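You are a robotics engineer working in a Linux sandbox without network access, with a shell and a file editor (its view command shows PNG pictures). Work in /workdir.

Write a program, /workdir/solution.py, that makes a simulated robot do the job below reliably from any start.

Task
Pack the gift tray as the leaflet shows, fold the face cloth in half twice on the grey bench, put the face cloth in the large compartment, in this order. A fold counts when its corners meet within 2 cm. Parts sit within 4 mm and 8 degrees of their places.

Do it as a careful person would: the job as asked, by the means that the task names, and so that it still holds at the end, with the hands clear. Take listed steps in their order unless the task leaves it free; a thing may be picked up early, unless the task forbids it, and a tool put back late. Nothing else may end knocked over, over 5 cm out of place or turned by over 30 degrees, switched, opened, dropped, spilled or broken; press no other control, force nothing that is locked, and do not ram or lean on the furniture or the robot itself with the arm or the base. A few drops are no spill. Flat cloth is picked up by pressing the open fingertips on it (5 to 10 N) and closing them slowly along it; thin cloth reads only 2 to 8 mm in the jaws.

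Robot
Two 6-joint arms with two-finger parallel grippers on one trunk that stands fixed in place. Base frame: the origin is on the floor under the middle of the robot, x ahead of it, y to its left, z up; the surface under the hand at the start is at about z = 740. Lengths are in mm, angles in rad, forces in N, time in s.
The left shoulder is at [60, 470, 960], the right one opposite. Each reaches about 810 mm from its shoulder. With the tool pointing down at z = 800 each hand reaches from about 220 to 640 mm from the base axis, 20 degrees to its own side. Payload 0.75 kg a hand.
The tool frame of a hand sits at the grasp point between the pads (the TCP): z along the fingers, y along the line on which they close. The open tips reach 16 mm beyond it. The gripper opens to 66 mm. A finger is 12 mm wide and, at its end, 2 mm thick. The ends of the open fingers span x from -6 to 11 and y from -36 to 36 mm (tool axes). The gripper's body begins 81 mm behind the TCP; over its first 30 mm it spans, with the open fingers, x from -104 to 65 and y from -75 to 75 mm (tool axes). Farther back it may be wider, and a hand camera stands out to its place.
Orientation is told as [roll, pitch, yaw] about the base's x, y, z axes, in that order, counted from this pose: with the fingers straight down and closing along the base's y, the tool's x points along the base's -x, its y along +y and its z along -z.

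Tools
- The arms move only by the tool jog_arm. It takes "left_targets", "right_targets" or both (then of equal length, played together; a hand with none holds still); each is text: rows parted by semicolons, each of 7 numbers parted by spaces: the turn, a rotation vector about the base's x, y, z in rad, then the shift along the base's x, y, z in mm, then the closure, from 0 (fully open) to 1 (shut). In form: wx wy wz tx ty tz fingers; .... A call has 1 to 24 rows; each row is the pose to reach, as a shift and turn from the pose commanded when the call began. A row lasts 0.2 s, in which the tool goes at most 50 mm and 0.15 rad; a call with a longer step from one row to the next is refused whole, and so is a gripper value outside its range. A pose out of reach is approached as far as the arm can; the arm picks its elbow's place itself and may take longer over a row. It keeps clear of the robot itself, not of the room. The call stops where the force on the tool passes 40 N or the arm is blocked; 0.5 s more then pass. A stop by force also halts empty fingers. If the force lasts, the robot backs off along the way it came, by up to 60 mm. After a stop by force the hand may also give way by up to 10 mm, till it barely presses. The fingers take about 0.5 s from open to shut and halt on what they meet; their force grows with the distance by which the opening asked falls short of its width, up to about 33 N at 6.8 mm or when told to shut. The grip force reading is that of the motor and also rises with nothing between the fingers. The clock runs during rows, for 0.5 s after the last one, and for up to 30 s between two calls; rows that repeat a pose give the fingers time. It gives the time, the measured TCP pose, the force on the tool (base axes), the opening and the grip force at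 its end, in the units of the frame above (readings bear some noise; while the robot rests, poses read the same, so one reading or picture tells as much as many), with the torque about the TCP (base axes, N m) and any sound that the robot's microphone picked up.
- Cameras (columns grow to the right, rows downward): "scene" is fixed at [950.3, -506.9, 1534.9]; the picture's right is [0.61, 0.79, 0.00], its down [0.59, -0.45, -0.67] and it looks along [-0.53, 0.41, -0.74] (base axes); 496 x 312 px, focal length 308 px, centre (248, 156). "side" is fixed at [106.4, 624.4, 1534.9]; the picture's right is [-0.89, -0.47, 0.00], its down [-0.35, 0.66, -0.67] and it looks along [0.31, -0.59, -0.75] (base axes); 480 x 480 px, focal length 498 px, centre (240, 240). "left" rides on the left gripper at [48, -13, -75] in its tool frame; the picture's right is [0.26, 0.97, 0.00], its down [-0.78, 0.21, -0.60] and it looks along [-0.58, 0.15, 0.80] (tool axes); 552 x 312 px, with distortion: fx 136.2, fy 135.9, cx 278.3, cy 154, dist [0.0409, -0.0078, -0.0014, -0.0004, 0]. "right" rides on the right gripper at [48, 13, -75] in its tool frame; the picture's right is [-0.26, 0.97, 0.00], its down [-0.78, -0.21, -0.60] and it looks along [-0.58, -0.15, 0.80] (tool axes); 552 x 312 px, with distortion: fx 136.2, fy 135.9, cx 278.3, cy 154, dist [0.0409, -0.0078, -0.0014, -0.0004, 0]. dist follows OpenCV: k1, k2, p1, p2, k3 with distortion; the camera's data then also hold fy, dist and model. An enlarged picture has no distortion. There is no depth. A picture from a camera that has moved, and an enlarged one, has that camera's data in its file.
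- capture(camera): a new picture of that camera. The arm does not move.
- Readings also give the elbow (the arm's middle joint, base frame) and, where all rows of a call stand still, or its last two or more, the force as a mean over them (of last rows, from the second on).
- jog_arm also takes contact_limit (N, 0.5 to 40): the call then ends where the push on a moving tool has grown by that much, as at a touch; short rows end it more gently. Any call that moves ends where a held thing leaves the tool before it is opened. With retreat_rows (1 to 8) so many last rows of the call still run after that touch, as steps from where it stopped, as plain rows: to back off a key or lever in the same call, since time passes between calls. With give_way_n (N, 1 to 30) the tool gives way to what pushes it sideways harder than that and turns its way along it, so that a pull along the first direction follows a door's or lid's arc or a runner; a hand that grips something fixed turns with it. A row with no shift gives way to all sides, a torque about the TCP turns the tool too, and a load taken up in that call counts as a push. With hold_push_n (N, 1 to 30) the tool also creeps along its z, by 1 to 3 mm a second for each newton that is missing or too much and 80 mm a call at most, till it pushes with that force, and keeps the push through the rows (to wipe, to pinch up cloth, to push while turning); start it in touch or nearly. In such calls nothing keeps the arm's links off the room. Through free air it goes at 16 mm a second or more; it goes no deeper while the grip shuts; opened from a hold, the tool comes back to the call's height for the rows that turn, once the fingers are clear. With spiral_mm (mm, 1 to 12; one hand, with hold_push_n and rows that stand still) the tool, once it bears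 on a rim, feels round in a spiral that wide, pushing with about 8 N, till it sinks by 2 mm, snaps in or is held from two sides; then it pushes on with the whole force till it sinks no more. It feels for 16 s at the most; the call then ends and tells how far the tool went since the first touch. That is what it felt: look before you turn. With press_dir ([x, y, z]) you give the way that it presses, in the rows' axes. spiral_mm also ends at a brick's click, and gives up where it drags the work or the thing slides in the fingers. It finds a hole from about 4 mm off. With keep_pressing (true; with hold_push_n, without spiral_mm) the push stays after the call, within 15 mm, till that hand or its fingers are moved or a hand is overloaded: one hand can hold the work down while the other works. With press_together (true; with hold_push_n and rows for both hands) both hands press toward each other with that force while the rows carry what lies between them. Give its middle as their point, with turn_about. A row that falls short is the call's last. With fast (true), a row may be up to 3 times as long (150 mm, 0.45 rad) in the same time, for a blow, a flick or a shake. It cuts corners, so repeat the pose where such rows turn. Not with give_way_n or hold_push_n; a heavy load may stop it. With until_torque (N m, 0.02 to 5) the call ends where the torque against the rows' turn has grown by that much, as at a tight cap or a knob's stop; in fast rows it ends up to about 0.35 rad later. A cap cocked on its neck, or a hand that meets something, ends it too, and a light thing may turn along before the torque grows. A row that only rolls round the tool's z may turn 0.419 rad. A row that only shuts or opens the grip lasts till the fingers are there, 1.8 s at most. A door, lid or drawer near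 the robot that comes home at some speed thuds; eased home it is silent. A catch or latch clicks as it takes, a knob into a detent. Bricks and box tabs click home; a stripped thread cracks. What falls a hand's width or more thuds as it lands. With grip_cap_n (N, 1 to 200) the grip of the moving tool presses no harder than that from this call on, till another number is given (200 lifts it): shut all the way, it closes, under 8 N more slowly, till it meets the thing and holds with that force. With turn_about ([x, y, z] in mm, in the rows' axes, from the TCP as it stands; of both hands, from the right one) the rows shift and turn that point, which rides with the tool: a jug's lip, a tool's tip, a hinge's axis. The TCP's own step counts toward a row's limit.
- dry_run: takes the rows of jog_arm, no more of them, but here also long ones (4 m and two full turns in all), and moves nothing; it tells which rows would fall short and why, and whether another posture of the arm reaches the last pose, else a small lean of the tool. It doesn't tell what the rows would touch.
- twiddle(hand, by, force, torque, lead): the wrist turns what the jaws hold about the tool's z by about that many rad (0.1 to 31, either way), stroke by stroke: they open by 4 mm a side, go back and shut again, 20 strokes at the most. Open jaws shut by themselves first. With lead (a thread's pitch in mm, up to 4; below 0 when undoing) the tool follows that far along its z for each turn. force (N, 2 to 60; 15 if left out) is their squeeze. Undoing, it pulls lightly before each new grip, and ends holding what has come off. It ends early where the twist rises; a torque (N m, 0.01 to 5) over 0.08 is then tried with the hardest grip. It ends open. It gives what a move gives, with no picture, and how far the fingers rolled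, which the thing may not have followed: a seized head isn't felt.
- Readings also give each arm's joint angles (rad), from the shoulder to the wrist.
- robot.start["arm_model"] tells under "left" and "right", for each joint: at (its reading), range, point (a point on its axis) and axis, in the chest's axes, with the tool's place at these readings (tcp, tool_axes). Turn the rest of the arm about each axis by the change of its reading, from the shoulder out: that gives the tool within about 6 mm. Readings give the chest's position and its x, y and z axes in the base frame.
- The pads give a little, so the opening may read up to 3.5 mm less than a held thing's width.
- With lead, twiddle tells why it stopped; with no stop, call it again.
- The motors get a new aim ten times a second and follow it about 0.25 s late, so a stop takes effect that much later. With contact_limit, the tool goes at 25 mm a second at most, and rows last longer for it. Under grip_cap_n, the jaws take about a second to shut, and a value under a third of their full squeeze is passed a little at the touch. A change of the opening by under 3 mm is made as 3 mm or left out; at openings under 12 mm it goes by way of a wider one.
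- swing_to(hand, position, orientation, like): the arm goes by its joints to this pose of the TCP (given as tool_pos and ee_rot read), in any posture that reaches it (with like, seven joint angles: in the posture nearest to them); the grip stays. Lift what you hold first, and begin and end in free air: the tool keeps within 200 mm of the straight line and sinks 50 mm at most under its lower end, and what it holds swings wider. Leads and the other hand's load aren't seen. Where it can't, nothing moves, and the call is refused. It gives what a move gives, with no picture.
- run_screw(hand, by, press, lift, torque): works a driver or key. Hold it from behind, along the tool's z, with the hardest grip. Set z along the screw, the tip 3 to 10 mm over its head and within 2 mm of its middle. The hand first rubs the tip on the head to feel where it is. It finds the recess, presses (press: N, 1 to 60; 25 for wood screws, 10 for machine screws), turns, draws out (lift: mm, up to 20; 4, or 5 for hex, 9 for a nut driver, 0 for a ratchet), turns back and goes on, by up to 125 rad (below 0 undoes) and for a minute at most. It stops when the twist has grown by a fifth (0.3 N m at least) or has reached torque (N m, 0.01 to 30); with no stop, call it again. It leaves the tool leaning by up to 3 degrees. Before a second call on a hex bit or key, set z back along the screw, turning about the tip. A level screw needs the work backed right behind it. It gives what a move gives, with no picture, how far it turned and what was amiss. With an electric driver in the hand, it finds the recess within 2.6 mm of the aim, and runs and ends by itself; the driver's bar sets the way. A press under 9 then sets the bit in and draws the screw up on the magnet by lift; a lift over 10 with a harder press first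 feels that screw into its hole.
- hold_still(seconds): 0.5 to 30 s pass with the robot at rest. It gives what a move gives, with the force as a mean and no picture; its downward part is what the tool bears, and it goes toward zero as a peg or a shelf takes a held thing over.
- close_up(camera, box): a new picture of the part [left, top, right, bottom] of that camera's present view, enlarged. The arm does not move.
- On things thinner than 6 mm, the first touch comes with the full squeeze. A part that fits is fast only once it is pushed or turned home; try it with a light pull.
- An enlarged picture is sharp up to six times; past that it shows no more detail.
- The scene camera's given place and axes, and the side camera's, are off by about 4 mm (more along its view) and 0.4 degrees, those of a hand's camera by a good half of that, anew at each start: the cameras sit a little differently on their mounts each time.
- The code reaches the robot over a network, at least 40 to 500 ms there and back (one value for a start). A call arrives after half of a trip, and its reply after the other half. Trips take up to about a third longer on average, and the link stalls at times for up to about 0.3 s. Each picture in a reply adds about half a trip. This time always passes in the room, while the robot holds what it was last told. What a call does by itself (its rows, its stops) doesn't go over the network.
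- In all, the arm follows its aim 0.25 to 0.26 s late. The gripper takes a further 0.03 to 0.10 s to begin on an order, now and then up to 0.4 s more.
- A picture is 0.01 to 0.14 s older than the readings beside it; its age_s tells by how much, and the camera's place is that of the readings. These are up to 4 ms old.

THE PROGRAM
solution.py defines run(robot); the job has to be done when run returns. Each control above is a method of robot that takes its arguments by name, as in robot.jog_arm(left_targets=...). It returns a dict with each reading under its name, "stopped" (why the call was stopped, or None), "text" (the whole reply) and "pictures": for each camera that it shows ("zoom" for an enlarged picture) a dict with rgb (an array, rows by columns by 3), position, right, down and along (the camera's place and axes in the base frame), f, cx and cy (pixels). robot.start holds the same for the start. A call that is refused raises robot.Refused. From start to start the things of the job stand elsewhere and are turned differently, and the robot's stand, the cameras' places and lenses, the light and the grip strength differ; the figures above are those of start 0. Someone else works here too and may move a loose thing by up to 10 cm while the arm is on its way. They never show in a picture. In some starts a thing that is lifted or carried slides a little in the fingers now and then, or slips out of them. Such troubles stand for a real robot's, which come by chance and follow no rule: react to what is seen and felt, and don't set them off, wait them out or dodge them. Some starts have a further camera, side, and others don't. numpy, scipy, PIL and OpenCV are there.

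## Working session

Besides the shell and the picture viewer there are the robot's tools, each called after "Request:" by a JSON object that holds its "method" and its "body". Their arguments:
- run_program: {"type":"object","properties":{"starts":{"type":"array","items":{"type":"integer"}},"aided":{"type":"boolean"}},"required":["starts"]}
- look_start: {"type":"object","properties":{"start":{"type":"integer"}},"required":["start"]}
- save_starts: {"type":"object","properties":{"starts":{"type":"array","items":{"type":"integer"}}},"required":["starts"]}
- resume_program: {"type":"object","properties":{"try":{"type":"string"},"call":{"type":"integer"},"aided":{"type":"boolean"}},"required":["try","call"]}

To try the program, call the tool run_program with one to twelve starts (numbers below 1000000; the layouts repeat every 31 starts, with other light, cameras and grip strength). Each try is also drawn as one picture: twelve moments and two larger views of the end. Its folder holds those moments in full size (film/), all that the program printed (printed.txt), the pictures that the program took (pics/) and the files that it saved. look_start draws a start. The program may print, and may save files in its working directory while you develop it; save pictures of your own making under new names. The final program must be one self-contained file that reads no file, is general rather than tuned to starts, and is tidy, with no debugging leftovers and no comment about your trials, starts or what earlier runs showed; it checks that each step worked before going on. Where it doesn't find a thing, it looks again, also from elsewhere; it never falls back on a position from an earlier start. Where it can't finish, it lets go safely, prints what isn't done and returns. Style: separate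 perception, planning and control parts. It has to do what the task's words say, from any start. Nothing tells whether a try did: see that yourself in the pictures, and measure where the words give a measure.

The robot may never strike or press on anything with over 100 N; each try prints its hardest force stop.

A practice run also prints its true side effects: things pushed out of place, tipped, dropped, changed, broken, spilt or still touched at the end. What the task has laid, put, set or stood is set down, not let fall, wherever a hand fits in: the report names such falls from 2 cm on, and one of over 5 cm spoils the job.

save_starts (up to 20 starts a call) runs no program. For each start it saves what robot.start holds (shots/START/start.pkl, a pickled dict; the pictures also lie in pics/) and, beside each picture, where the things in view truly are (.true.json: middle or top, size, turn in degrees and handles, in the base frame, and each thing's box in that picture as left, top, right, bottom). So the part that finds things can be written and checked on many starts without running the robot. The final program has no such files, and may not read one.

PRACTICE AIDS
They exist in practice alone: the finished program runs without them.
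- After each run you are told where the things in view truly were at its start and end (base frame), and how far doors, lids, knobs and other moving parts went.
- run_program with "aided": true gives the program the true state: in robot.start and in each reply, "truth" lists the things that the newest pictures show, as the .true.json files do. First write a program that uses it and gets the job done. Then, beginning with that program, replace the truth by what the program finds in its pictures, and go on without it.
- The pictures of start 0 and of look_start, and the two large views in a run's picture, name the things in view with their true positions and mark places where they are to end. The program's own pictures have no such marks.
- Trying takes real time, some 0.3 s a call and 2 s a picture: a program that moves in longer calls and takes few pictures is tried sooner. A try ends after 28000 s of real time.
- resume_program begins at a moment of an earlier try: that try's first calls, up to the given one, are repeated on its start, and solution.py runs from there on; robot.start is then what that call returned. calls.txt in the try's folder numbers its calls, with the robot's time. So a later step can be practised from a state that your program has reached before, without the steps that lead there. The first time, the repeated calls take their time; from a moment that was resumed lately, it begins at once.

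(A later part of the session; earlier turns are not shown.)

Request:
{"method": "run_program", "body": {"starts": [3], "aided": true}}

```text
start 3: the program ran to its end; ended at 2 s after 9 calls; force stops 0; side effects: none; picture: runs/003_start3/film.png
truly, at the start (base frame, mm): soap dish middle [610.0, 412.0, 749.0], turned 108.0 degrees; slatted rack middle [307.0, 568.0, 751.0], turned 120.0 degrees; guest soap middle [357.0, 379.0, 751.0], turned 60.0 degrees; tea light middle [526.0, 274.0, 752.0], turned 15.0 degrees; tea light middle [358.0, 228.0, 752.0], turned -143.0 degrees; face cloth middle [471.0, 20.0, 760.0], its own corners [[496.0, 93.0, 747.0], [416.0, 32.0, 743.0], [442.0, -121.0, 743.0], [564.0, 77.0, 745.0]], 34% lying open; grey bench top [632.0, 48.0, 740.0], turned -90.0 degrees; large compartment top [477.0, -252.0, 744.0], turned -90.0 degrees; gift tray middle [427.0, -252.0, 754.0], turned -90.0 degrees
truly, at the end (base frame, mm): soap dish middle [610.0, 412.0, 749.0], turned 108.0 degrees; slatted rack middle [307.0, 568.0, 751.0], turned 120.0 degrees; guest soap middle [357.0, 379.0, 751.0], turned 60.0 degrees; tea light middle [526.0, 274.0, 752.0], turned 15.0 degrees; tea light middle [358.0, 228.0, 752.0], turned -143.0 degrees; face cloth middle [471.0, 20.0, 760.0], its own corners [[496.0, 93.0, 747.0], [416.0, 32.0, 743.0], [442.0, -121.0, 743.0], [564.0, 77.0, 745.0]], 34% lying open; grey bench top [632.0, 48.0, 740.0], turned -90.0 degrees; large compartment top [477.0, -252.0, 744.0], turned -90.0 degrees; gift tray middle [427.0, -252.0, 754.0], turned -90.0 degrees
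-140.1, 'cy': 218.4, 'age_s': 0.041, 'rgb': (312, 496, 3)}
leaf4 ['zoom'] 3.90 times; it has an f, cx and cy of its own
{'position': array([  36.2, -337.7, 1674.2]), 'right': array([ 0.7318, -0.6815,  0.    ]), 'down': array([-0.5336, -0.573 , -0.6221]), 'along': array([ 0.424 ,  0.4553, -0.7829]), 'f': 1490.4, 'cx': -393.5, 'cy': 101.4, 'age_s': 0.028, 'rgb': (312, 496, 3)}
parts ['zoom'] 2.84 times; it has an f, cx and cy of its own
{'position': array([  36.2, -337.7, 1674.2]), 'right': array([ 0.7318, -0.6815,  0.    ]), 'down': array([-0.5336, -0.573 , -0.6221]), 'along': array([ 0.424 ,  0.4553, -0.7829]), 'f': 1083.9, 'cx': 455.1, 'cy': 201.4, 'age_s': 0.048, 'rgb': (312, 496, 3)}
full ['zoom'] 1.00 times; it has an f, cx and cy of its own
{'position': array([  36.2, -337.7, 1674.2]), 'right': array([ 0.7318, -0.6815,  0.    ]), 'down': array([-0.5336, -0.573 , -0.6221]), 'along': array([ 0.424 ,  0.4553, -0.7829]), 'f': 382.1, 'cx': 248.0, 'cy': 156.0, 'age_s': 0.035, 'rgb': (312, 496, 3)}
fullr ['zoom'] 0.97 times; it has an f, cx and cy of its own
{'position': array([ 301.7,  -48.6, 1086.8]), 'right': array([ 0.2523,  0.9676, -0.0127]), 'down': array([ 0.7793, -0.1953,  0.5955]), 'along': array([ 0.5737, -0.1601, -0.8033]), 'f': 132.2, 'cx': 278.9, 'cy': 153.8, 'age_s': 0.042, 'rgb': (315, 552, 3)}
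midr ['zoom'] 1.60 times; it has an f, cx and cy of its own
{'position': array([ 301.7,  -48.6, 1086.8]), 'right': array([ 0.2522,  0.9676, -0.0128]), 'down': array([ 0.7793, -0.1953,  0.5955]), 'along': array([ 0.5737, -0.1601, -0.8033]), 'f': 217.9, 'cx': 279.3, 'cy': 162.8, 'age_s': 0.049, 'rgb': (315, 552, 3)}
dict_keys(['stopped', 'text', 't', 'left_tool_pos', 'left_ee_rot', 'left_wrist_force', 'left_wrist_torque', 'left_opening', 'left_grasp_force', 'left_joint angles', 'left_elbow', 'right_tool_pos', 'right_ee_rot', 'right_wrist_force', 'right_wrist_torque', 'right_opening', 'right_grasp_force', 'right_joint angles', 'right_elbow', 'chest position', 'chest axes', 'truth', 'pictures', 'arm_model'])
['Refused', '__class__', '__delattr__', '__dict__', '__dir__', '__doc__', '__eq__', '__firstlineno__', '__format__', '__ge__', '__getattr__', '__getattribute__', '__getstate__', '__gt__', '__hash__', '__init__', '__init_subclass__', '__le__', '__lt__', '__module__', '__ne__', '__new__', '__reduce__', '__reduce_ex__', '__repr__', '__setattr__', '__sizeof__', '__static_attributes__', '__str__', '__subclasshook__', '__weakref__', '_answer', '_n', 'start']
```

```bash
cd /workdir; ls -R runs/003_start3 | head -60; cat runs/003_start3/calls.txt; cd runs/003_start3; python3 -c "
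from PIL import Image
W=Image.new('RGB',(496*4,312*4))
for i,n in enumerate(['leaf1','leaf2','leaf3','leaf4']):
    W.paste(Image.open(n+'.png').resize((992,624),Image.LANCZOS),((i%2)*992,(i//2)*624))
W.save('/workdir/tmp/a.png')
W=Image.new('RGB',(496*4,312*4))
for i,n in enumerate(['leaf','parts','fullr','midr']):
    W.paste(Image.open(n+'.png').resize((992,624),Image.LANCZOS),((i%2)*992,(i//2)*624))
W.save('/workdir/tmp/b.png')
"
```

```text
runs/003_start3:
calls.txt
film
film.png
full.png
fullr.png
leaf.png
leaf1.png
leaf2.png
leaf3.png
leaf4.png
midr.png
parts.png
pics
printed.txt
solution.py

runs/003_start3/film:
00_0s.png
01_0s.png
02_0s.png
03_0s.png
04_0s.png
05_0s.png
06_2s.png
07_2s.png
08_2s.png
09_2s.png
10_2s.png
11_2s.png

runs/003_start3/pics:
000_left.json
000_left.png
000_right.json
000_right.png
000_scene.json
000_scene.png
000_side.json
000_side.png
001_zoom.json
001_zoom.png
002_zoom.json
002_zoom.png
003_zoom.json
003_zoom.png
004_zoom.json
004_zoom.png
005_zoom.json
005_zoom.png
006_zoom.json
006_zoom.png
007_zoom.json
007_zoom.png
008_zoom.json
008_zoom.png
009_zoom.json
009_zoom.png
1 0.1 s close_up
2 0.3 s close_up
3 0.5 s close_up
4 0.7 s close_up
5 0.9 s close_up
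6 1.2 s close_up
7 1.4 s close_up
8 1.6 s close_up
9 1.9 s close_up
```

View /workdir/tmp/a.png

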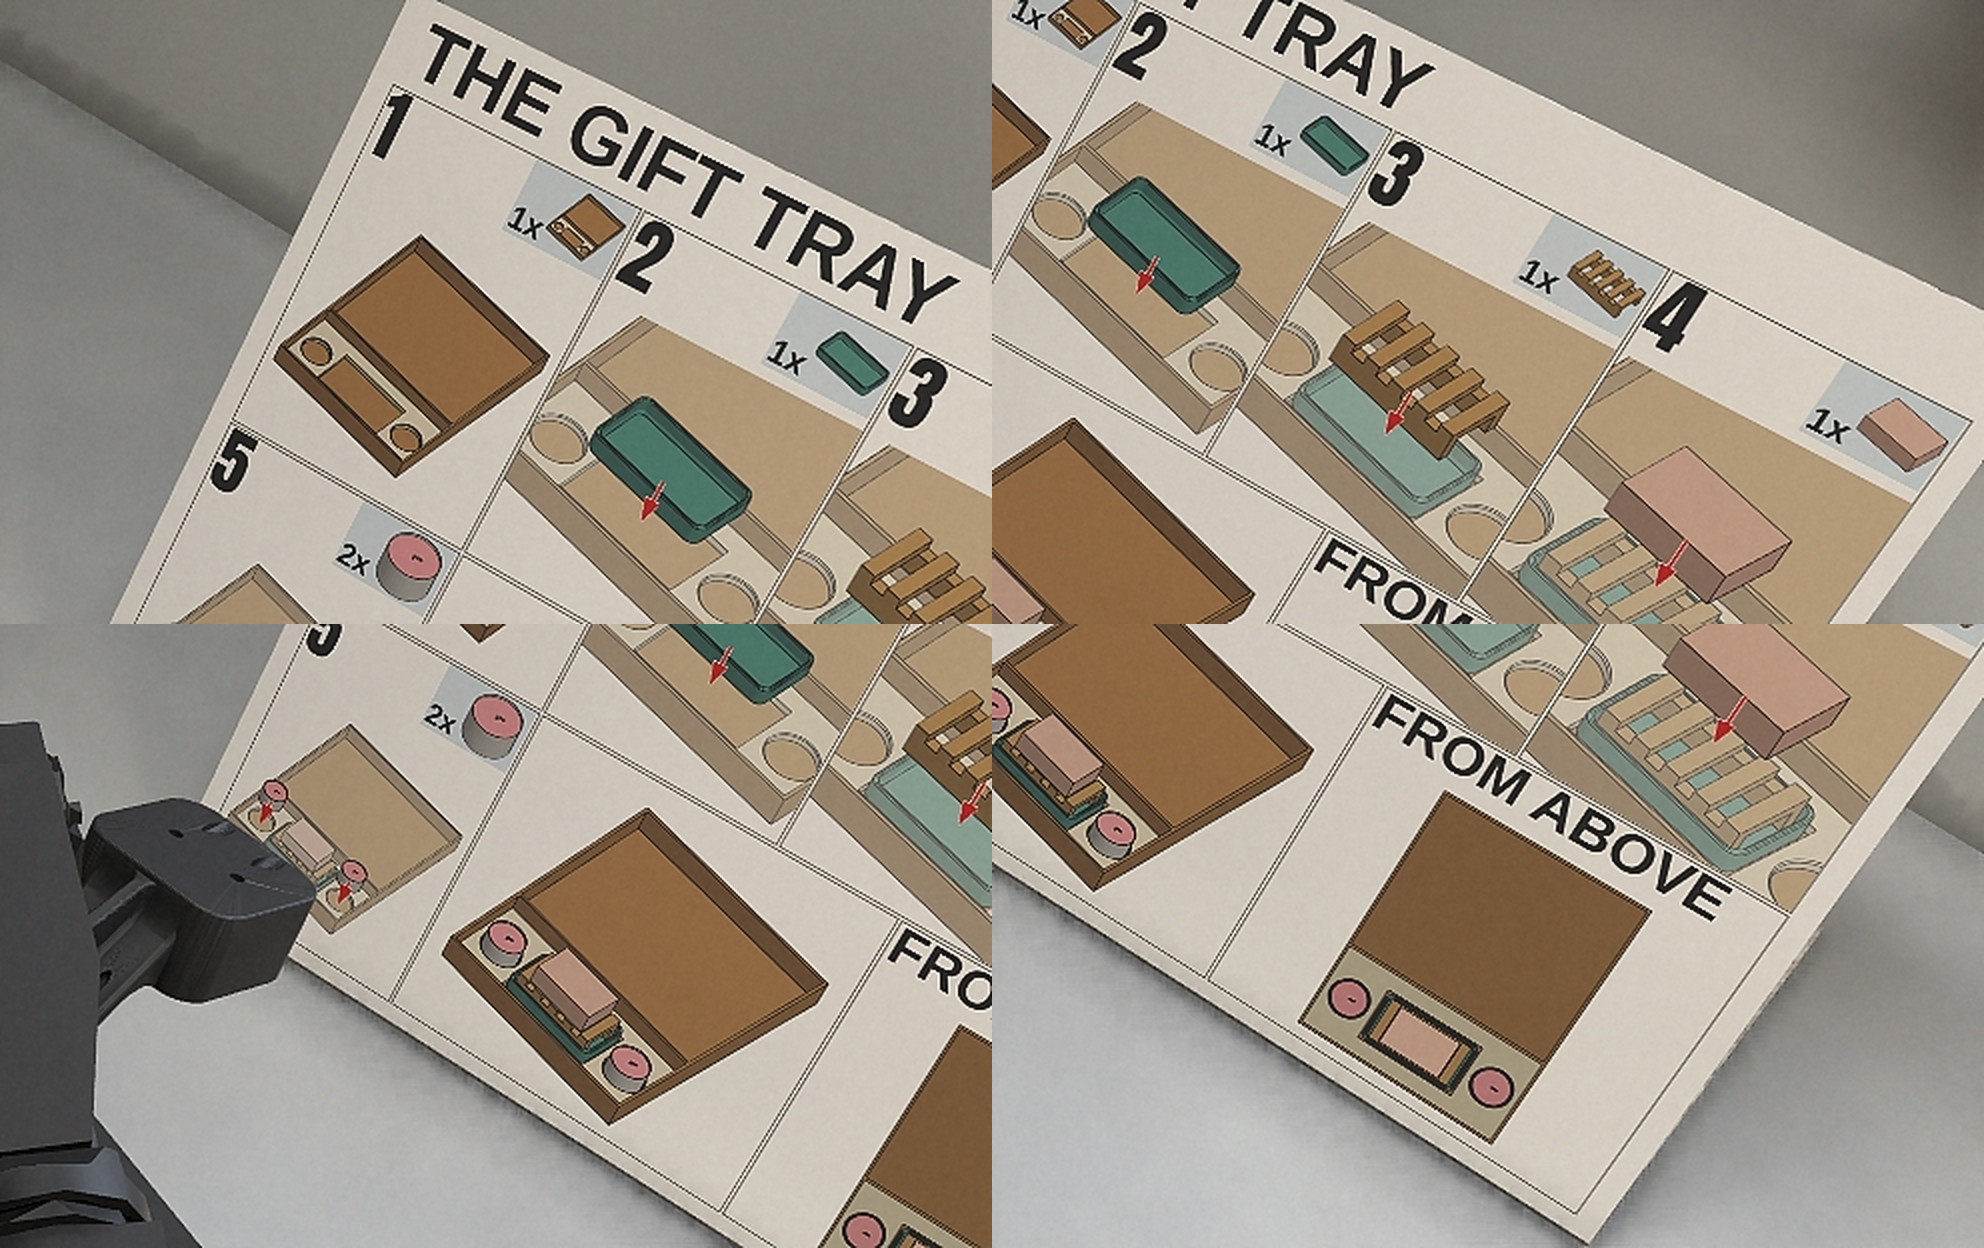

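View /workdir/tmp/b.png

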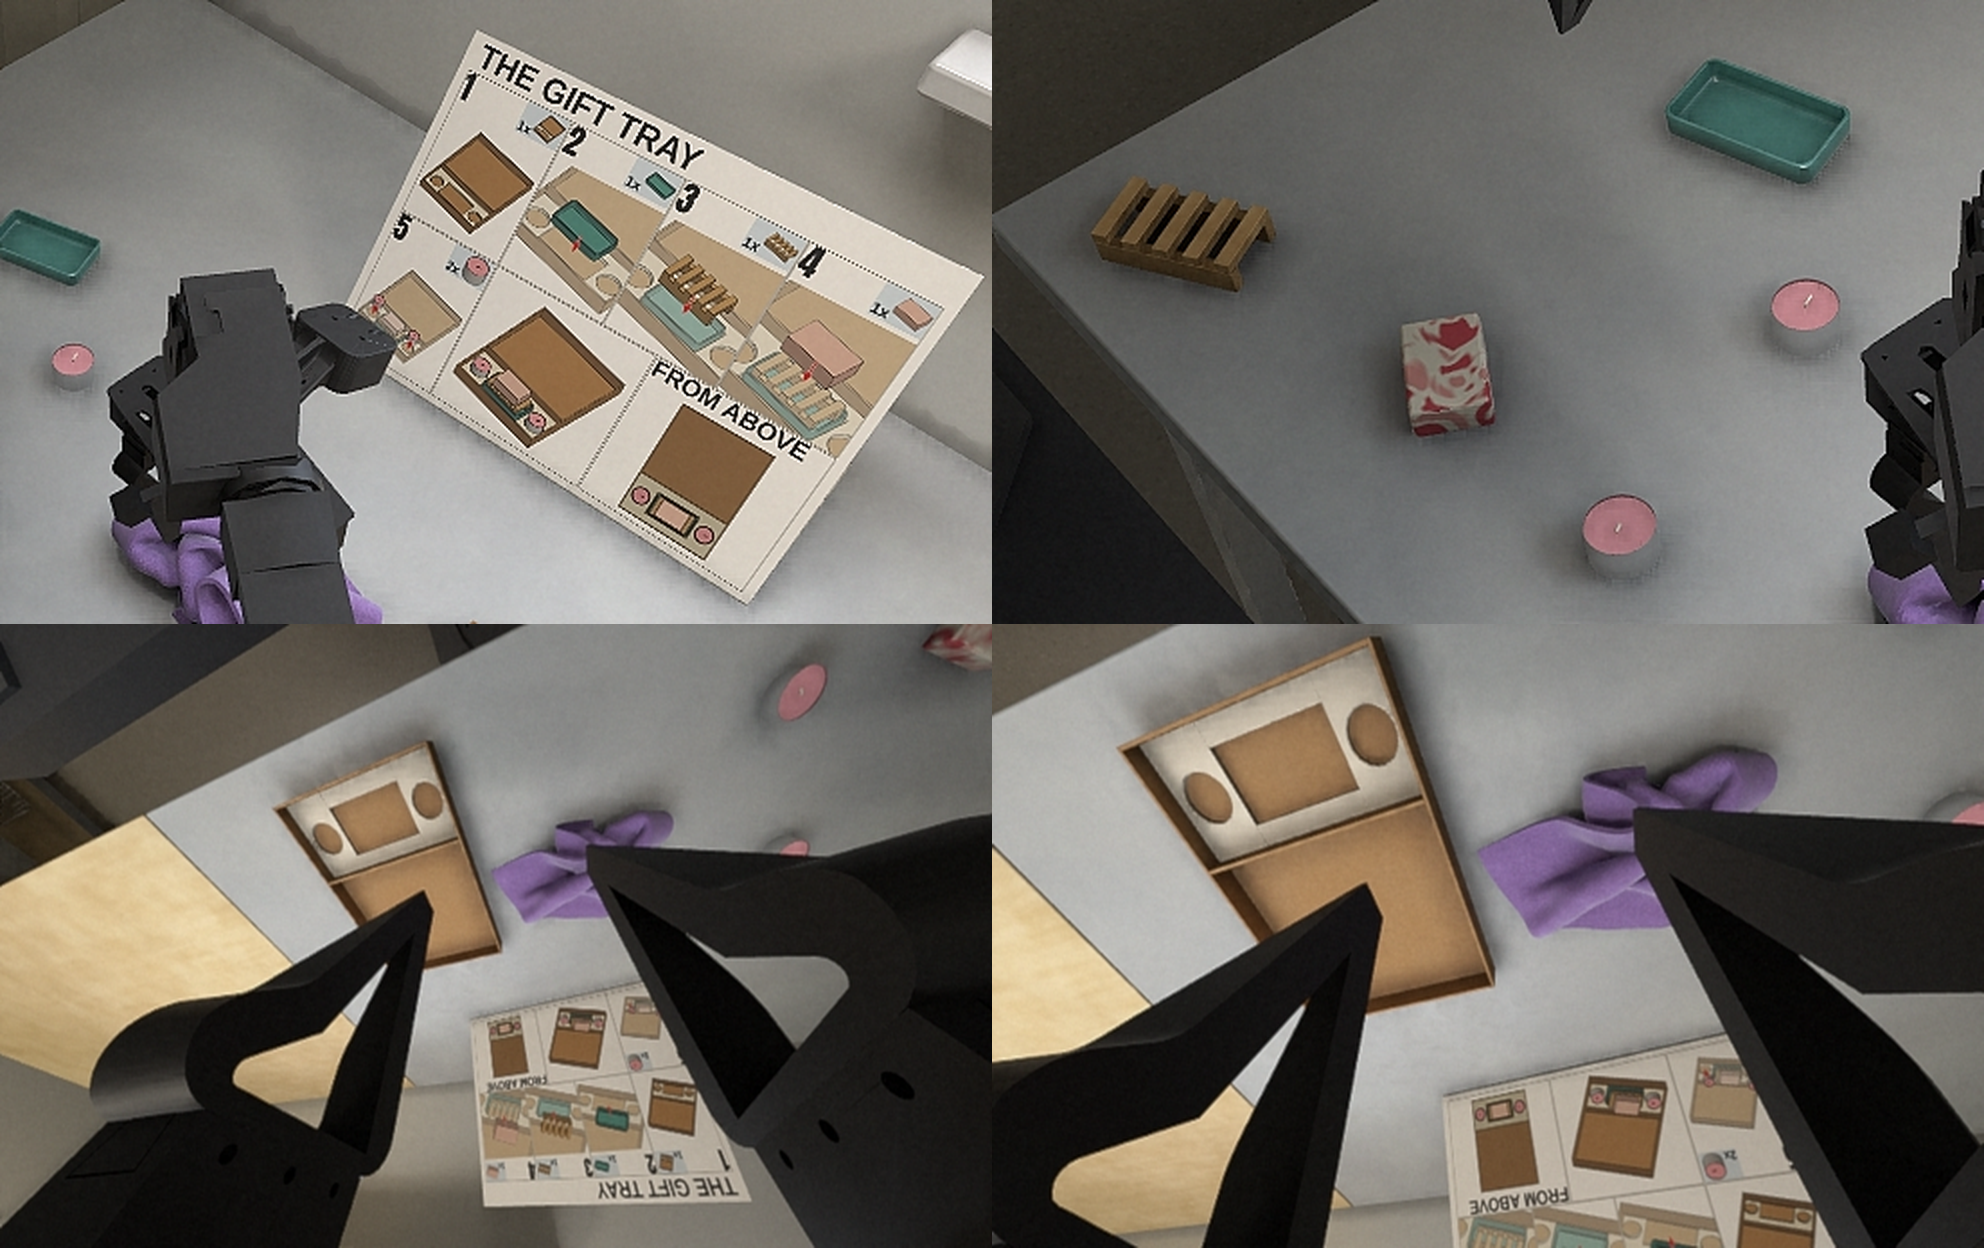

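```bash
cd /workdir; cat > solution.py <<'EOF'
import numpy as np, json, time
from PIL import Image
from scipy.spatial.transform import Rotation as Rot
def rows(w,t,g,n):
    return ';'.join(' '.join('%.4f'%v for v in list(np.array(w)*(i+1)/n)+list(np.array(t)*(i+1)/n)+[g]) for i in range(n))
def run(robot):
    def call(name,**k):
        t=time.time()
        r=getattr(robot,name)(**k)
        print('>>',name,'%.1f s real'%(time.time()-t), list(r.get('pictures',{}).keys()), list(r.keys()))
        print(r['text'])
        return r
    s=robot.start
    print(s['text'])
    p=np.array(s['right_tool_pos'])
    d=np.array([400,-110,880])-p
    pl=np.array(s['left_tool_pos'])
    dl=np.array([400,250,900])-pl
    r=call('jog_arm',right_targets=rows([0,0,0],d,0,8),left_targets=rows([0,0,0],dl,0,8))
    print(r['truth'])
    r=call('hold_still',seconds=2)
    r=call('capture',camera='right')
    r=call('close_up',camera='right',box=[176,20,376,220])
    r=call('close_up',camera='right',box=[226,50,326,150])
    r=call('dry_run',right_targets=rows([0,0,0],[300,200,0],0,3))
    r=call('jog_arm',right_targets=rows([0,0,0],[0,0,0],1,3))
    r=call('jog_arm',right_targets=rows([0,0,0],[-60,-240,0],0,24))
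    r=call('close_up',camera='right',box=[176,20,376,220])
    r=call('hold_still',seconds=10)
EOF
```

```text
(no output)
```

Request:
{"method": "run_program", "body": {"starts": [0], "aided": true}}

```text
start 0: the program ran to its end; ended at 24 s after 10 calls; force stops 0; side effects: none; picture: runs/004_start0/film.png
truly, at the start (base frame, mm): soap dish middle [383.0, 130.0, 749.0], turned 165.0 degrees; slatted rack middle [374.0, 367.0, 751.0], turned 25.0 degrees; guest soap middle [594.0, 172.0, 751.0], turned 94.0 degrees; tea light middle [515.0, 264.0, 752.0], turned -93.0 degrees; tea light middle [345.0, 278.0, 752.0], turned 81.0 degrees; face cloth middle [447.0, -53.0, 761.0], its own corners [[482.0, 15.0, 743.0], [397.0, -36.0, 743.0], [407.0, -193.0, 743.0], [554.0, -18.0, 744.0]], 35% lying open; grey bench top [682.0, -52.0, 740.0], turned -90.0 degrees; large compartment top [527.0, -352.0, 744.0], turned -90.0 degrees; gift tray middle [477.0, -352.0, 754.0], turned -90.0 degrees
truly, at the end (base frame, mm): soap dish middle [383.0, 130.0, 749.0], turned 165.0 degrees; slatted rack middle [374.0, 367.0, 751.0], turned 25.0 degrees; guest soap middle [594.0, 172.0, 751.0], turned 94.0 degrees; tea light middle [515.0, 264.0, 752.0], turned -93.0 degrees; tea light middle [345.0, 278.0, 752.0], turned 81.0 degrees; face cloth middle [447.0, -53.0, 761.0], its own corners [[482.0, 15.0, 743.0], [397.0, -36.0, 743.0], [407.0, -193.0, 743.0], [554.0, -18.0, 744.0]], 35% lying open; grey bench top [682.0, -52.0, 740.0], turned -90.0 degrees; large compartment top [527.0, -352.0, 744.0], turned -90.0 degrees; gift tray middle [477.0, -352.0, 754.0], turned -90.0 degrees
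ft_wrist_force', 'left_wrist_torque', 'left_opening', 'left_grasp_force', 'left_joint angles', 'left_elbow', 'right_tool_pos', 'right_ee_rot', 'right_wrist_force', 'right_wrist_torque', 'right_opening', 'right_grasp_force', 'right_joint angles', 'right_elbow', "right joints allow a turn about the tool's z of", 'chest position', 'chest axes', 'truth', 'pictures']
t: 12.7
left_tool_pos: [398.3, 252.2, 902.9]
left_ee_rot: [0.004, 0.002, 0.002]
left_wrist_force: [0.6, 0.3, 1.2]
left_wrist_torque: [0.02, 0.1, 0.01]
left_opening: 65.9
left_grasp_force: 0.0
left_joint angles: [0.572, 0.258, 0.0, 1.77, -0.002, 1.119, 0.574]
left_elbow: [172.8, 396.9, 1235.1]
right_tool_pos: [338.5, -350.9, 879.5]
right_ee_rot: [-0.005, 0.023, -0.002]
right_wrist_force: [7.0, 3.5, -1.2]
right_wrist_torque: [-0.1, 0.13, 0.03]
right_opening: 65.9
right_grasp_force: 0.1
right_joint angles: [0.401, 0.024, 0.0, 2.185, 0.005, 0.955, 0.4]
right_elbow: [122.2, -443.8, 1258.1]
right joints allow a turn about the tool's z of: [2.618, -3.316]
chest position: [0.0, -0.0, 960.2]
chest axes: [[1.0, 0.0, 0.0], [0.0, 1.0, 0.0], [0.0, 0.0, 1.0]]
>> close_up 1.5 s real ['zoom'] ['stopped', 'text', '1.61 times; it has an f, cx and cy of its own', 'truth', 'pictures']
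1.61 times; it has an f, cx and cy of its own
>> hold_still 11.9 s real [] ['stopped', 'text', 't', 'left_tool_pos', 'left_ee_rot', 'left_wrist_force', 'left_mean force', 'left_wrist_torque', 'left_opening', 'left_grasp_force', 'left_joint angles', 'left_elbow', 'right_tool_pos', 'right_ee_rot', 'right_wrist_force', 'right_mean force', 'right_wrist_torque', 'right_opening', 'right_grasp_force', 'right_joint angles', 'right_elbow', 'chest position', 'chest axes', 'truth', 'pictures']
t: 23.5
left_tool_pos: [398.5, 252.7, 901.6]
left_ee_rot: [0.005, 0.003, 0.002]
left_wrist_force: [-1.2, 0.4, 1.5]
left_mean force: [-0.75, 0.24, 1.52]
left_wrist_torque: [-0.01, 0.06, 0.03]
left_opening: 65.9
left_grasp_force: 0.0
left_joint angles: [0.572, 0.26, 0.0, 1.772, -0.002, 1.117, 0.574]
left_elbow: [172.8, 396.9, 1235.1]
right_tool_pos: [337.5, -351.7, 879.7]
right_ee_rot: [-0.005, 0.023, -0.004]
right_wrist_force: [3.3, 1.9, -2.7]
right_mean force: [5.04, 2.56, -1.53]
right_wrist_torque: [-0.03, 0.09, -0.01]
right_opening: 65.9
right_grasp_force: 0.0
right_joint angles: [0.4, 0.021, 0.0, 2.192, 0.005, 0.953, 0.4]
right_elbow: [120.9, -443.9, 1259.0]
chest position: [0.0, -0.0, 960.2]
chest axes: [[1.0, 0.0, 0.0], [0.0, 1.0, 0.0], [0.0, 0.0, 1.0]]
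```

```bash
cd /workdir; d=$(ls -d runs/* | tail -1); ls $d/pics; cat $d/calls.txt; grep -v "^chest\|elbow" $d/printed.txt | cut -c1-700
```

```text
000_left.json
000_left.png
000_right.json
000_right.png
000_scene.json
000_scene.png
000_side.json
000_side.png
004_right.json
004_right.png
005_zoom.json
005_zoom.png
006_zoom.json
006_zoom.png
011_zoom.json
011_zoom.png
1 2.4 s jog_arm
2 5.0 s hold_still
3 5.2 s capture
4 5.3 s close_up
5 5.5 s close_up
6 5.7 s dry_run
7 7.3 s jog_arm
8 12.7 s jog_arm
9 12.8 s close_up
10 23.5 s hold_still
t: 0.0
left_tool_pos: [311.1, 170.6, 1072.5]
left_ee_rot: [0.009, 0.007, -0.002]
left_wrist_force: [1.1, -0.5, 1.0]
left_wrist_torque: [-0.03, 0.01, -0.03]
left_opening: 65.9
left_grasp_force: 0.0
left_joint angles: [0.874, 0.117, 0.0, 1.384, 0.0, 1.653, 0.871]
right_tool_pos: [331.4, -123.8, 1029.0]
right_ee_rot: [-0.01, 0.007, 0.0]
right_wrist_force: [0.0, 0.5, 1.0]
right_wrist_torque: [0.03, -0.06, -0.02]
right_opening: 65.9
right_grasp_force: 0.1
right_joint angles: [0.906, 0.29, 0.0, 1.288, 0.0, 1.578, 0.906]
t: 2.4
left_tool_pos: [399.0, 250.7, 905.6]
left_ee_rot: [0.002, -0.001, 0.0]
left_wrist_force: [1.4, -0.5, 3.7]
left_wrist_torque: [0.1, 0.19, 0.02]
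left_opening: 65.9
left_grasp_force: 0.1
left_joint angles: [0.574, 0.255, 0.0, 1.765, -0.002, 1.124, 0.574]
right_tool_pos: [396.7, -112.2, 883.0]
right_ee_rot: [-0.009, 0.007, -0.001]
right_wrist_force: [-5.5, -5.7, 0.8]
right_wrist_torque: [-0.14, 0.11, 0.0]
right_opening: 65.9
right_grasp_force: 0.1
right_joint angles: [0.815, 0.562, 0.0, 1.346, 0.0, 1.244, 0.817]
left joints allow a turn about the tool's z of: [3.491, -2.443]
right joints allow a turn about the tool's z of: [2.094, -3.84]
[{'name': 'soap dish', 'centre': [383.0, 130.0, 749.0], 'size': [102.0, 58.0, 18.0], 'yaw': 165.0, 'tilt': 0, 'foot_top_z': [740.0, 758.0]}, {'name': 'slatted rack', 'centre': [374.0, 367.0, 751.0], 'size': [88.0, 48.0, 23.0], 'yaw': 25.0, 'tilt': 0, 'foot_top_z': [740.0, 763.0]}, {'name': 'guest soap', 'centre': [594.0, 172.0, 751.0], 'size': [66.0, 44.0, 22.0], 'yaw': 94.0, 'tilt': 0, 'foot_top_z': [740.0, 762.0]}, {'name': 'tea light', 'centre': [515.0, 264.0, 752.0], 'size': [38.0, 38.0, 24.0], 'yaw': -93.0, 'tilt': 0, 'foot_top_z': [740.0, 764.0]}, {'name': 'tea light', 'centre': [345.0, 278.0, 752.0], 'size': [38.0, 38.0, 24.0], 'yaw': 81.0, 'tilt': 0, 'foot_top_z': [740.0, 764.0]}, {'
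t: 5.0
left_tool_pos: [399.0, 251.3, 904.5]
left_ee_rot: [0.002, 0.0, 0.0]
left_wrist_force: [0.6, 0.0, 3.3]
left_mean force: [0.47, -0.51, 2.92]
left_wrist_torque: [0.07, 0.16, 0.02]
left_opening: 65.9
left_grasp_force: 0.0
left_joint angles: [0.574, 0.257, 0.0, 1.766, -0.002, 1.121, 0.574]
right_tool_pos: [397.3, -112.0, 882.0]
right_ee_rot: [-0.009, 0.007, -0.001]
right_wrist_force: [-4.2, -4.1, 1.1]
right_mean force: [-5.59, -5.41, 0.64]
right_wrist_torque: [-0.12, 0.08, -0.03]
right_opening: 65.9
right_grasp_force: 0.1
right_joint angles: [0.815, 0.565, 0.0, 1.344, 0.0, 1.243, 0.817]
>> capture 1.0 s real ['right'] ['stopped', 'text', 'taken', 'truth', 'pictures']
taken
>> close_up 0.7 s real ['zoom'] ['stopped', 'text', '1.61 times; it has an f, cx and cy of its own', 'truth', 'pictures']
1.61 times; it has an f, cx and cy of its own
>> close_up 0.7 s real ['zoom'] ['stopped', 'text', '3.21 times; it has an f, cx and cy of its own', 'truth', 'pictures']
3.21 times; it has an f, cx and cy of its own
>> dry_run 0.4 s real [] ['stopped', 'text', 'right hand would fall short', 'truth', 'pictures']
right hand would fall short: row 1, 2, 3 (row 1: the arm is stretched; short by 20.0 mm and 0.0 rad; no clear posture reaches the last pose from here)
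t: 7.3
left_tool_pos: [398.9, 251.6, 904.0]
left_ee_rot: [0.002, 0.0, 0.0]
left_wrist_force: [-0.3, 0.1, 2.2]
left_mean force: [-0.03, -0.3, 2.53]
left_wrist_torque: [0.05, 0.1, 0.05]
left_opening: 65.9
left_grasp_force: 0.0
left_joint angles: [0.574, 0.257, 0.0, 1.766, -0.002, 1.121, 0.574]
right_tool_pos: [397.7, -111.8, 882.1]
right_ee_rot: [-0.007, 0.005, -0.002]
right_wrist_force: [-5.7, -4.8, -0.4]
right_mean force: [-5.14, -5.32, 0.3]
right_wrist_torque: [-0.07, -0.02, -0.01]
right_opening: 0.0
right_grasp_force: 24.5
right_joint angles: [0.815, 0.565, 0.0, 1.342, 0.0, 1.243, 0.817]
right joints allow a turn about the tool's z of: [2.094, -3.84]
t: 12.7
left_tool_pos: [398.3, 252.2, 902.9]
left_ee_rot: [0.004, 0.002, 0.002]
left_wrist_force: [0.6, 0.3, 1.2]
left_wrist_torque: [0.02, 0.1, 0.01]
left_opening: 65.9
left_grasp_force: 0.0
left_joint angles: [0.572, 0.258, 0.0, 1.77, -0.002, 1.119, 0.574]
right_tool_pos: [338.5, -350.9, 879.5]
right_ee_rot: [-0.005, 0.023, -0.002]
right_wrist_force: [7.0, 3.5, -1.2]
right_wrist_torque: [-0.1, 0.13, 0.03]
right_opening: 65.9
right_grasp_force: 0.1
right_joint angles: [0.401, 0.024, 0.0, 2.185, 0.005, 0.955, 0.4]
right joints allow a turn about the tool's z of: [2.618, -3.316]
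>> close_up 1.5 s real ['zoom'] ['stopped', 'text', '1.61 times; it has an f, cx and cy of its own', 'truth', 'pictures']
1.61 times; it has an f, cx and cy of its own
t: 23.5
left_tool_pos: [398.5, 252.7, 901.6]
left_ee_rot: [0.005, 0.003, 0.002]
left_wrist_force: [-1.2, 0.4, 1.5]
left_mean force: [-0.75, 0.24, 1.52]
left_wrist_torque: [-0.01, 0.06, 0.03]
left_opening: 65.9
left_grasp_force: 0.0
left_joint angles: [0.572, 0.26, 0.0, 1.772, -0.002, 1.117, 0.574]
right_tool_pos: [337.5, -351.7, 879.7]
right_ee_rot: [-0.005, 0.023, -0.004]
right_wrist_force: [3.3, 1.9, -2.7]
right_mean force: [5.04, 2.56, -1.53]
right_wrist_torque: [-0.03, 0.09, -0.01]
right_opening: 65.9
right_grasp_force: 0.0
right_joint angles: [0.4, 0.021, 0.0, 2.192, 0.005, 0.953, 0.4]
```

```bash
cd /workdir; mkdir -p tools; cat > tools/mont.py <<'EOF'
#!/usr/bin/env python3
"""mont.py out cols scale files..."""
import sys, os
from PIL import Image, ImageDraw
out, cols, sc = sys.argv[1], int(sys.argv[2]), float(sys.argv[3])
ims=[Image.open(f).convert('RGB') for f in sys.argv[4:]]
w=int(max(i.width for i in ims)*sc); h=int(max(i.height for i in ims)*sc)
rows=(len(ims)+cols-1)//cols
W=Image.new('RGB',(w*cols,h*rows))
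for k,(i,f) in enumerate(zip(ims,sys.argv[4:])):
    i=i.resize((int(i.width*sc),int(i.height*sc)),Image.LANCZOS)
    d=ImageDraw.Draw(i); n=os.path.basename(f)[:-4]
    d.rectangle([0,0,6*len(n)+4,11],fill=(0,0,0)); d.text((2,0),n,fill=(255,255,0))
    W.paste(i,((k%cols)*w,(k//cols)*h))
W.save(out)
EOF
chmod +x tools/mont.py; d=$(ls -d runs/* | tail -1); tools/mont.py tmp/a.png 2 1.6 $d/pics/00[456]*.png $d/pics/011*.png; cat $d/pics/005_zoom.json;  cat $d/pics/004_right.json
```

```text
{"position": [350.6, -98.2, 957.5], "right": [0.2571, 0.9663, -0.0095], "down": [0.7794, -0.2016, 0.5933], "along": [0.5714, -0.16, -0.805], "f": 219.2, "cx": 279.3, "cy": 208.7, "age_s": 0.036}{"position": [350.5, -98.2, 957.5], "right": [0.2571, 0.9664, -0.0095], "down": [0.7794, -0.2015, 0.5932], "along": [0.5713, -0.16, -0.805], "f": 136.2, "cx": 278.3, "cy": 154.0, "fy": 135.9, "dist": [0.0409, -0.0078, -0.0014, -0.0004, 0], "model": "radial", "age_s": 0.023}
```

View /workdir/tmp/a.png

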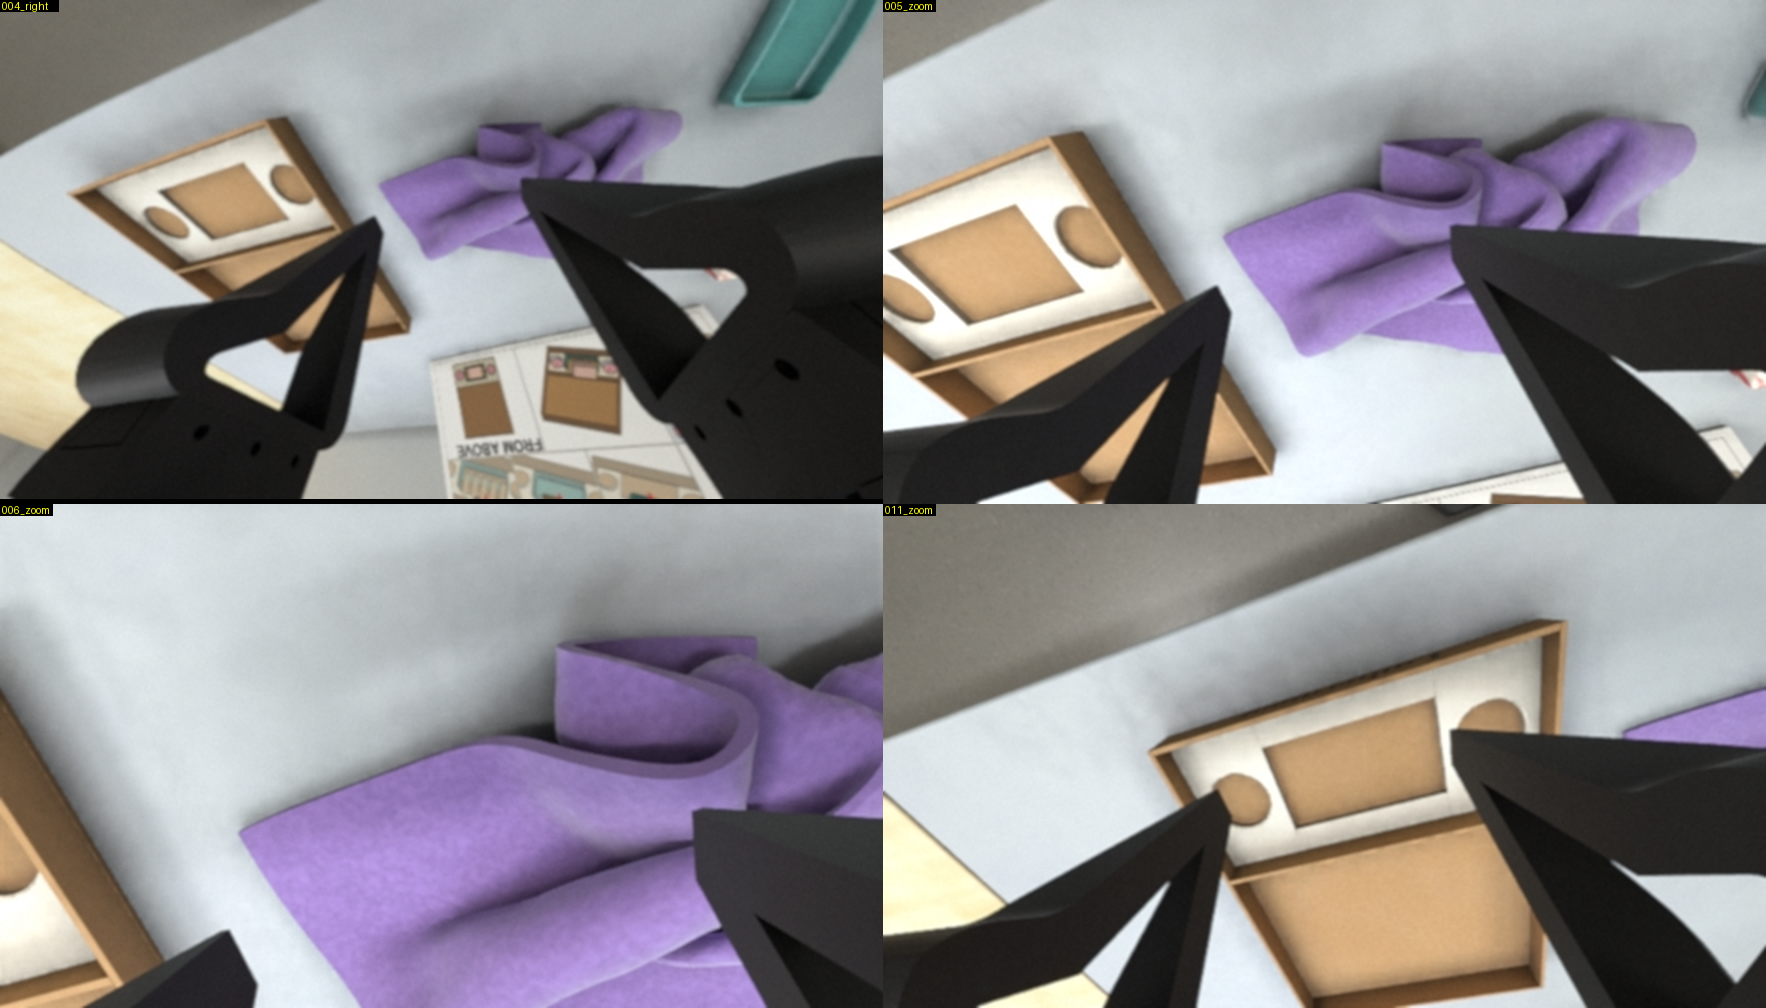

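```bash
cd /workdir; mkdir -p exp; cat > exp/base.py <<'EOF'
import numpy as np, json, time, pickle, cv2
from PIL import Image
from scipy.spatial.transform import Rotation as Rot
R0=np.diag([-1.,1,-1])
def rot(rpy): return Rot.from_euler('xyz',rpy).as_matrix()@R0
def rv(R): return Rot.from_matrix(R).as_rotvec()
def ex(w): return Rot.from_rotvec(w).as_matrix()
def down(yaw,lean=0.,ldir=0.):
    """tool pointing down, leaning so that tips point toward direction ldir"""
    ax=np.array([np.sin(ldir),-np.cos(ldir),0])
    return ex(ax*lean)@ex([0,0,yaw])@R0
class Bot:
    def __init__(s,robot):
        s.r=robot; s.last=robot.start; s.grip={}; s.log=[]; s.truth=robot.start.get('truth')
        for h in('left','right'): s.grip[h]=0. if s.last[h+'_opening']>60 else 1.
        s.t0=time.time(); s.n=0
    def call(s,name,**k):
        r=getattr(s.r,name)(**k); s.n+=1
        if 'left_tool_pos' in r or 'right_tool_pos' in r: s.last={**s.last,**r}
        if r.get('truth'): s.truth=r['truth']
        s.log.append((s.n,name,k,{a:b for a,b in r.items() if a!='pictures'}))
        if r.get('stopped'): print('STOP',s.n,r['stopped'])
        return r
    def pose(s,h): return np.array(s.last[h+'_tool_pos']),rot(s.last[h+'_ee_rot'])
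    def state(s,h): return '%s p=%s r=%s F=%s o=%.1f gf=%.1f'%(h[0],s.last[h+'_tool_pos'],s.last[h+'_ee_rot'],s.last[h+'_wrist_force'],s.last[h+'_opening'],s.last[h+'_grasp_force'])
    def thing(s,name,k=0): return [x for x in s.truth if x['name']==name][k]
    def rows(s,rs): return ';'.join(' '.join('%.4f'%v for v in r) for r in rs)
    def rel(s,step=45,turn=0.14,n=None,hold=0,opts={},**hands):
        """hands: h=(w,t,grip)"""
        if n is None:
            n=max(1,max(int(np.ceil(max(np.linalg.norm(t)/step,np.linalg.norm(w)/turn))) for w,t,g in hands.values()))
        parts=int(np.ceil((n+hold)/24)); 
        n1=int(np.ceil(n/parts))
        for k in range(parts):
            a={}
            for h,(w,t,g) in hands.items():
                g0=s.grip[h]; g=g0 if g is None else g
                g1=g0+(g-g0)/(parts-k)
                rs=[list(np.array(w)/parts*(i+1)/n1)+list(np.array(t)/parts*(i+1)/n1)+[g0+(g1-g0)*(i+1)/n1] for i in range(n1)]
                if k==parts-1: rs+= [rs[-1]]*hold
                a[h+'_targets']=s.rows(rs); s.grip[h]=g1
            r=s.call('jog_arm',**a,**opts)
            if r['stopped']: break
        return r
    def go(s,step=45,n=None,hold=0,opts={},**hands):
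        """hands: h=(p,R[,grip])"""
        a={}
        for h,v in hands.items():
            p,R=s.pose(h)
            a[h]=(rv(v[1]@R.T) if v[1] is not None else np.zeros(3),np.array(v[0],float)-p,v[2] if len(v)>2 else None)
        return s.rel(step=step,n=n,hold=hold,opts=opts,**a)
    def shot(s,cam,box=None,name=None):
        r=s.call('capture',camera=cam) if box is None else s.call('close_up',camera=cam,box=[float(v) for v in box])
        p=dict(r['pictures'][cam if box is None else 'zoom'])
        p['cam']=cam; p['state']={k:v for k,v in s.last.items() if k not in('pictures','text','arm_model')}; p['truth']=r.get('truth')
        if name:
            pickle.dump(p,open('s%03d_%s.pkl'%(s.n,name),'wb')); Image.fromarray(p['rgb']).save('s%03d_%s.png'%(s.n,name))
        return p
    def zoom_at(s,cam,P,radius,name=None):
        c=s.cams[cam]
        d=np.array(P)-c['position']; z=d@c['along']
        u=c['cx']+c['f']*(d@c['right'])/z; v=c['cy']+c['f']*(d@c['down'])/z; r=c['f']*radius/z
        H,W=c['rgb'].shape[:2]
        box=[max(0,u-r),max(0,v-r),min(W,u+r),min(H,v+r)]
        if box[2]-box[0]<5 or box[3]-box[1]<5: return None
        return s.shot(cam,box,name)
    def done(s):
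        pickle.dump(s.log,open('log.pkl','wb')); print('real',time.time()-s.t0,'sim',s.last['t'])
EOF
cat > exp/e1.py <<'EOF'
def run(robot):
    b=Bot(robot); b.cams=robot.start['pictures']
    pickle.dump(robot.start,open('start.pkl','wb'))
    T=np.array(b.thing('large compartment')['top'])-[50,0,4]
    S=T+[-95,0,0]
    D=np.radians
    right=[(S+[0,0,200],down(0)),(S+[0,0,100],down(0)),(S+[0,0,100],down(D(90))),(S+[0,0,50],down(D(90))),(S+[0,80,70],down(D(90))),(S+[0,-80,70],down(D(90))),
      (S+[0,0,100],down(D(-90))),(S+[0,0,50],down(D(-90))),(T+[50,0,100],down(D(-45))),(T+[50,0,100],down(D(45),D(20),D(20))),([330,-30,840],down(D(0))),([330,-30,800],down(D(-60))),([350,-30,800],down(D(60),D(20),D(60))),([330,-300,950],down(0))]
    left=[([330,250,940],down(0)),([330,250,840],down(0)),([330,250,840],down(D(-90))),([450,250,810],down(D(-90))),([450,400,810],down(D(-90))),([330,400,810],down(D(-45))),
      ([330,400,810],down(D(45))),([450,200,810],down(D(90))),([330,100,830],down(D(90))),([330,30,830],down(D(0))),([300,250,850],down(D(-60))),([450,300,850],down(D(0),D(20),D(-20))),([550,250,850],down(D(-20),D(20),D(-20))),([330,300,950],down(0))]
    for i,(r,l) in enumerate(zip(right,left)):
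        b.go(right=r,left=l)
        print(i,'want',np.round(r[0]),np.round(l[0])); print(b.state('right')); print(b.state('left'))
        b.shot('right',name='r'); b.shot('left',name='l')
        if i in(1,3):
            b.shot('right',[176,20,376,220],name='rz'); b.shot('left',[176,20,376,220],name='lz')
    for cam in ('scene','side'):
        b.zoom_at(cam,S,110,name=cam+'_small'); b.zoom_at(cam,T,190,name=cam+'_tray')
        for n in('soap dish','slatted rack','guest soap','tea light'):
            try: b.zoom_at(cam,b.thing(n)['centre'],60,name=cam+'_'+n.replace(' ','_'))
            except IndexError: pass
    b.go(right=(S+[0,0,100],down(D(90))))
    want=S+[0,0,100]
    for d in ([0,0,0],[3,0,0],[0,-3,0],[-5,5,-20]):
        want=want+d
        for k in range(4):
            b.go(right=(want,down(D(90))))
            p,R=b.pose('right'); print('fine',d,k,np.round(p-want,1),np.round(np.degrees(rv(R@down(D(90)).T)),2),b.last['right_wrist_force'],b.last['t'])
    b.done()
EOF
cat exp/base.py exp/e1.py > solution.py
```

```text
(no output)
```

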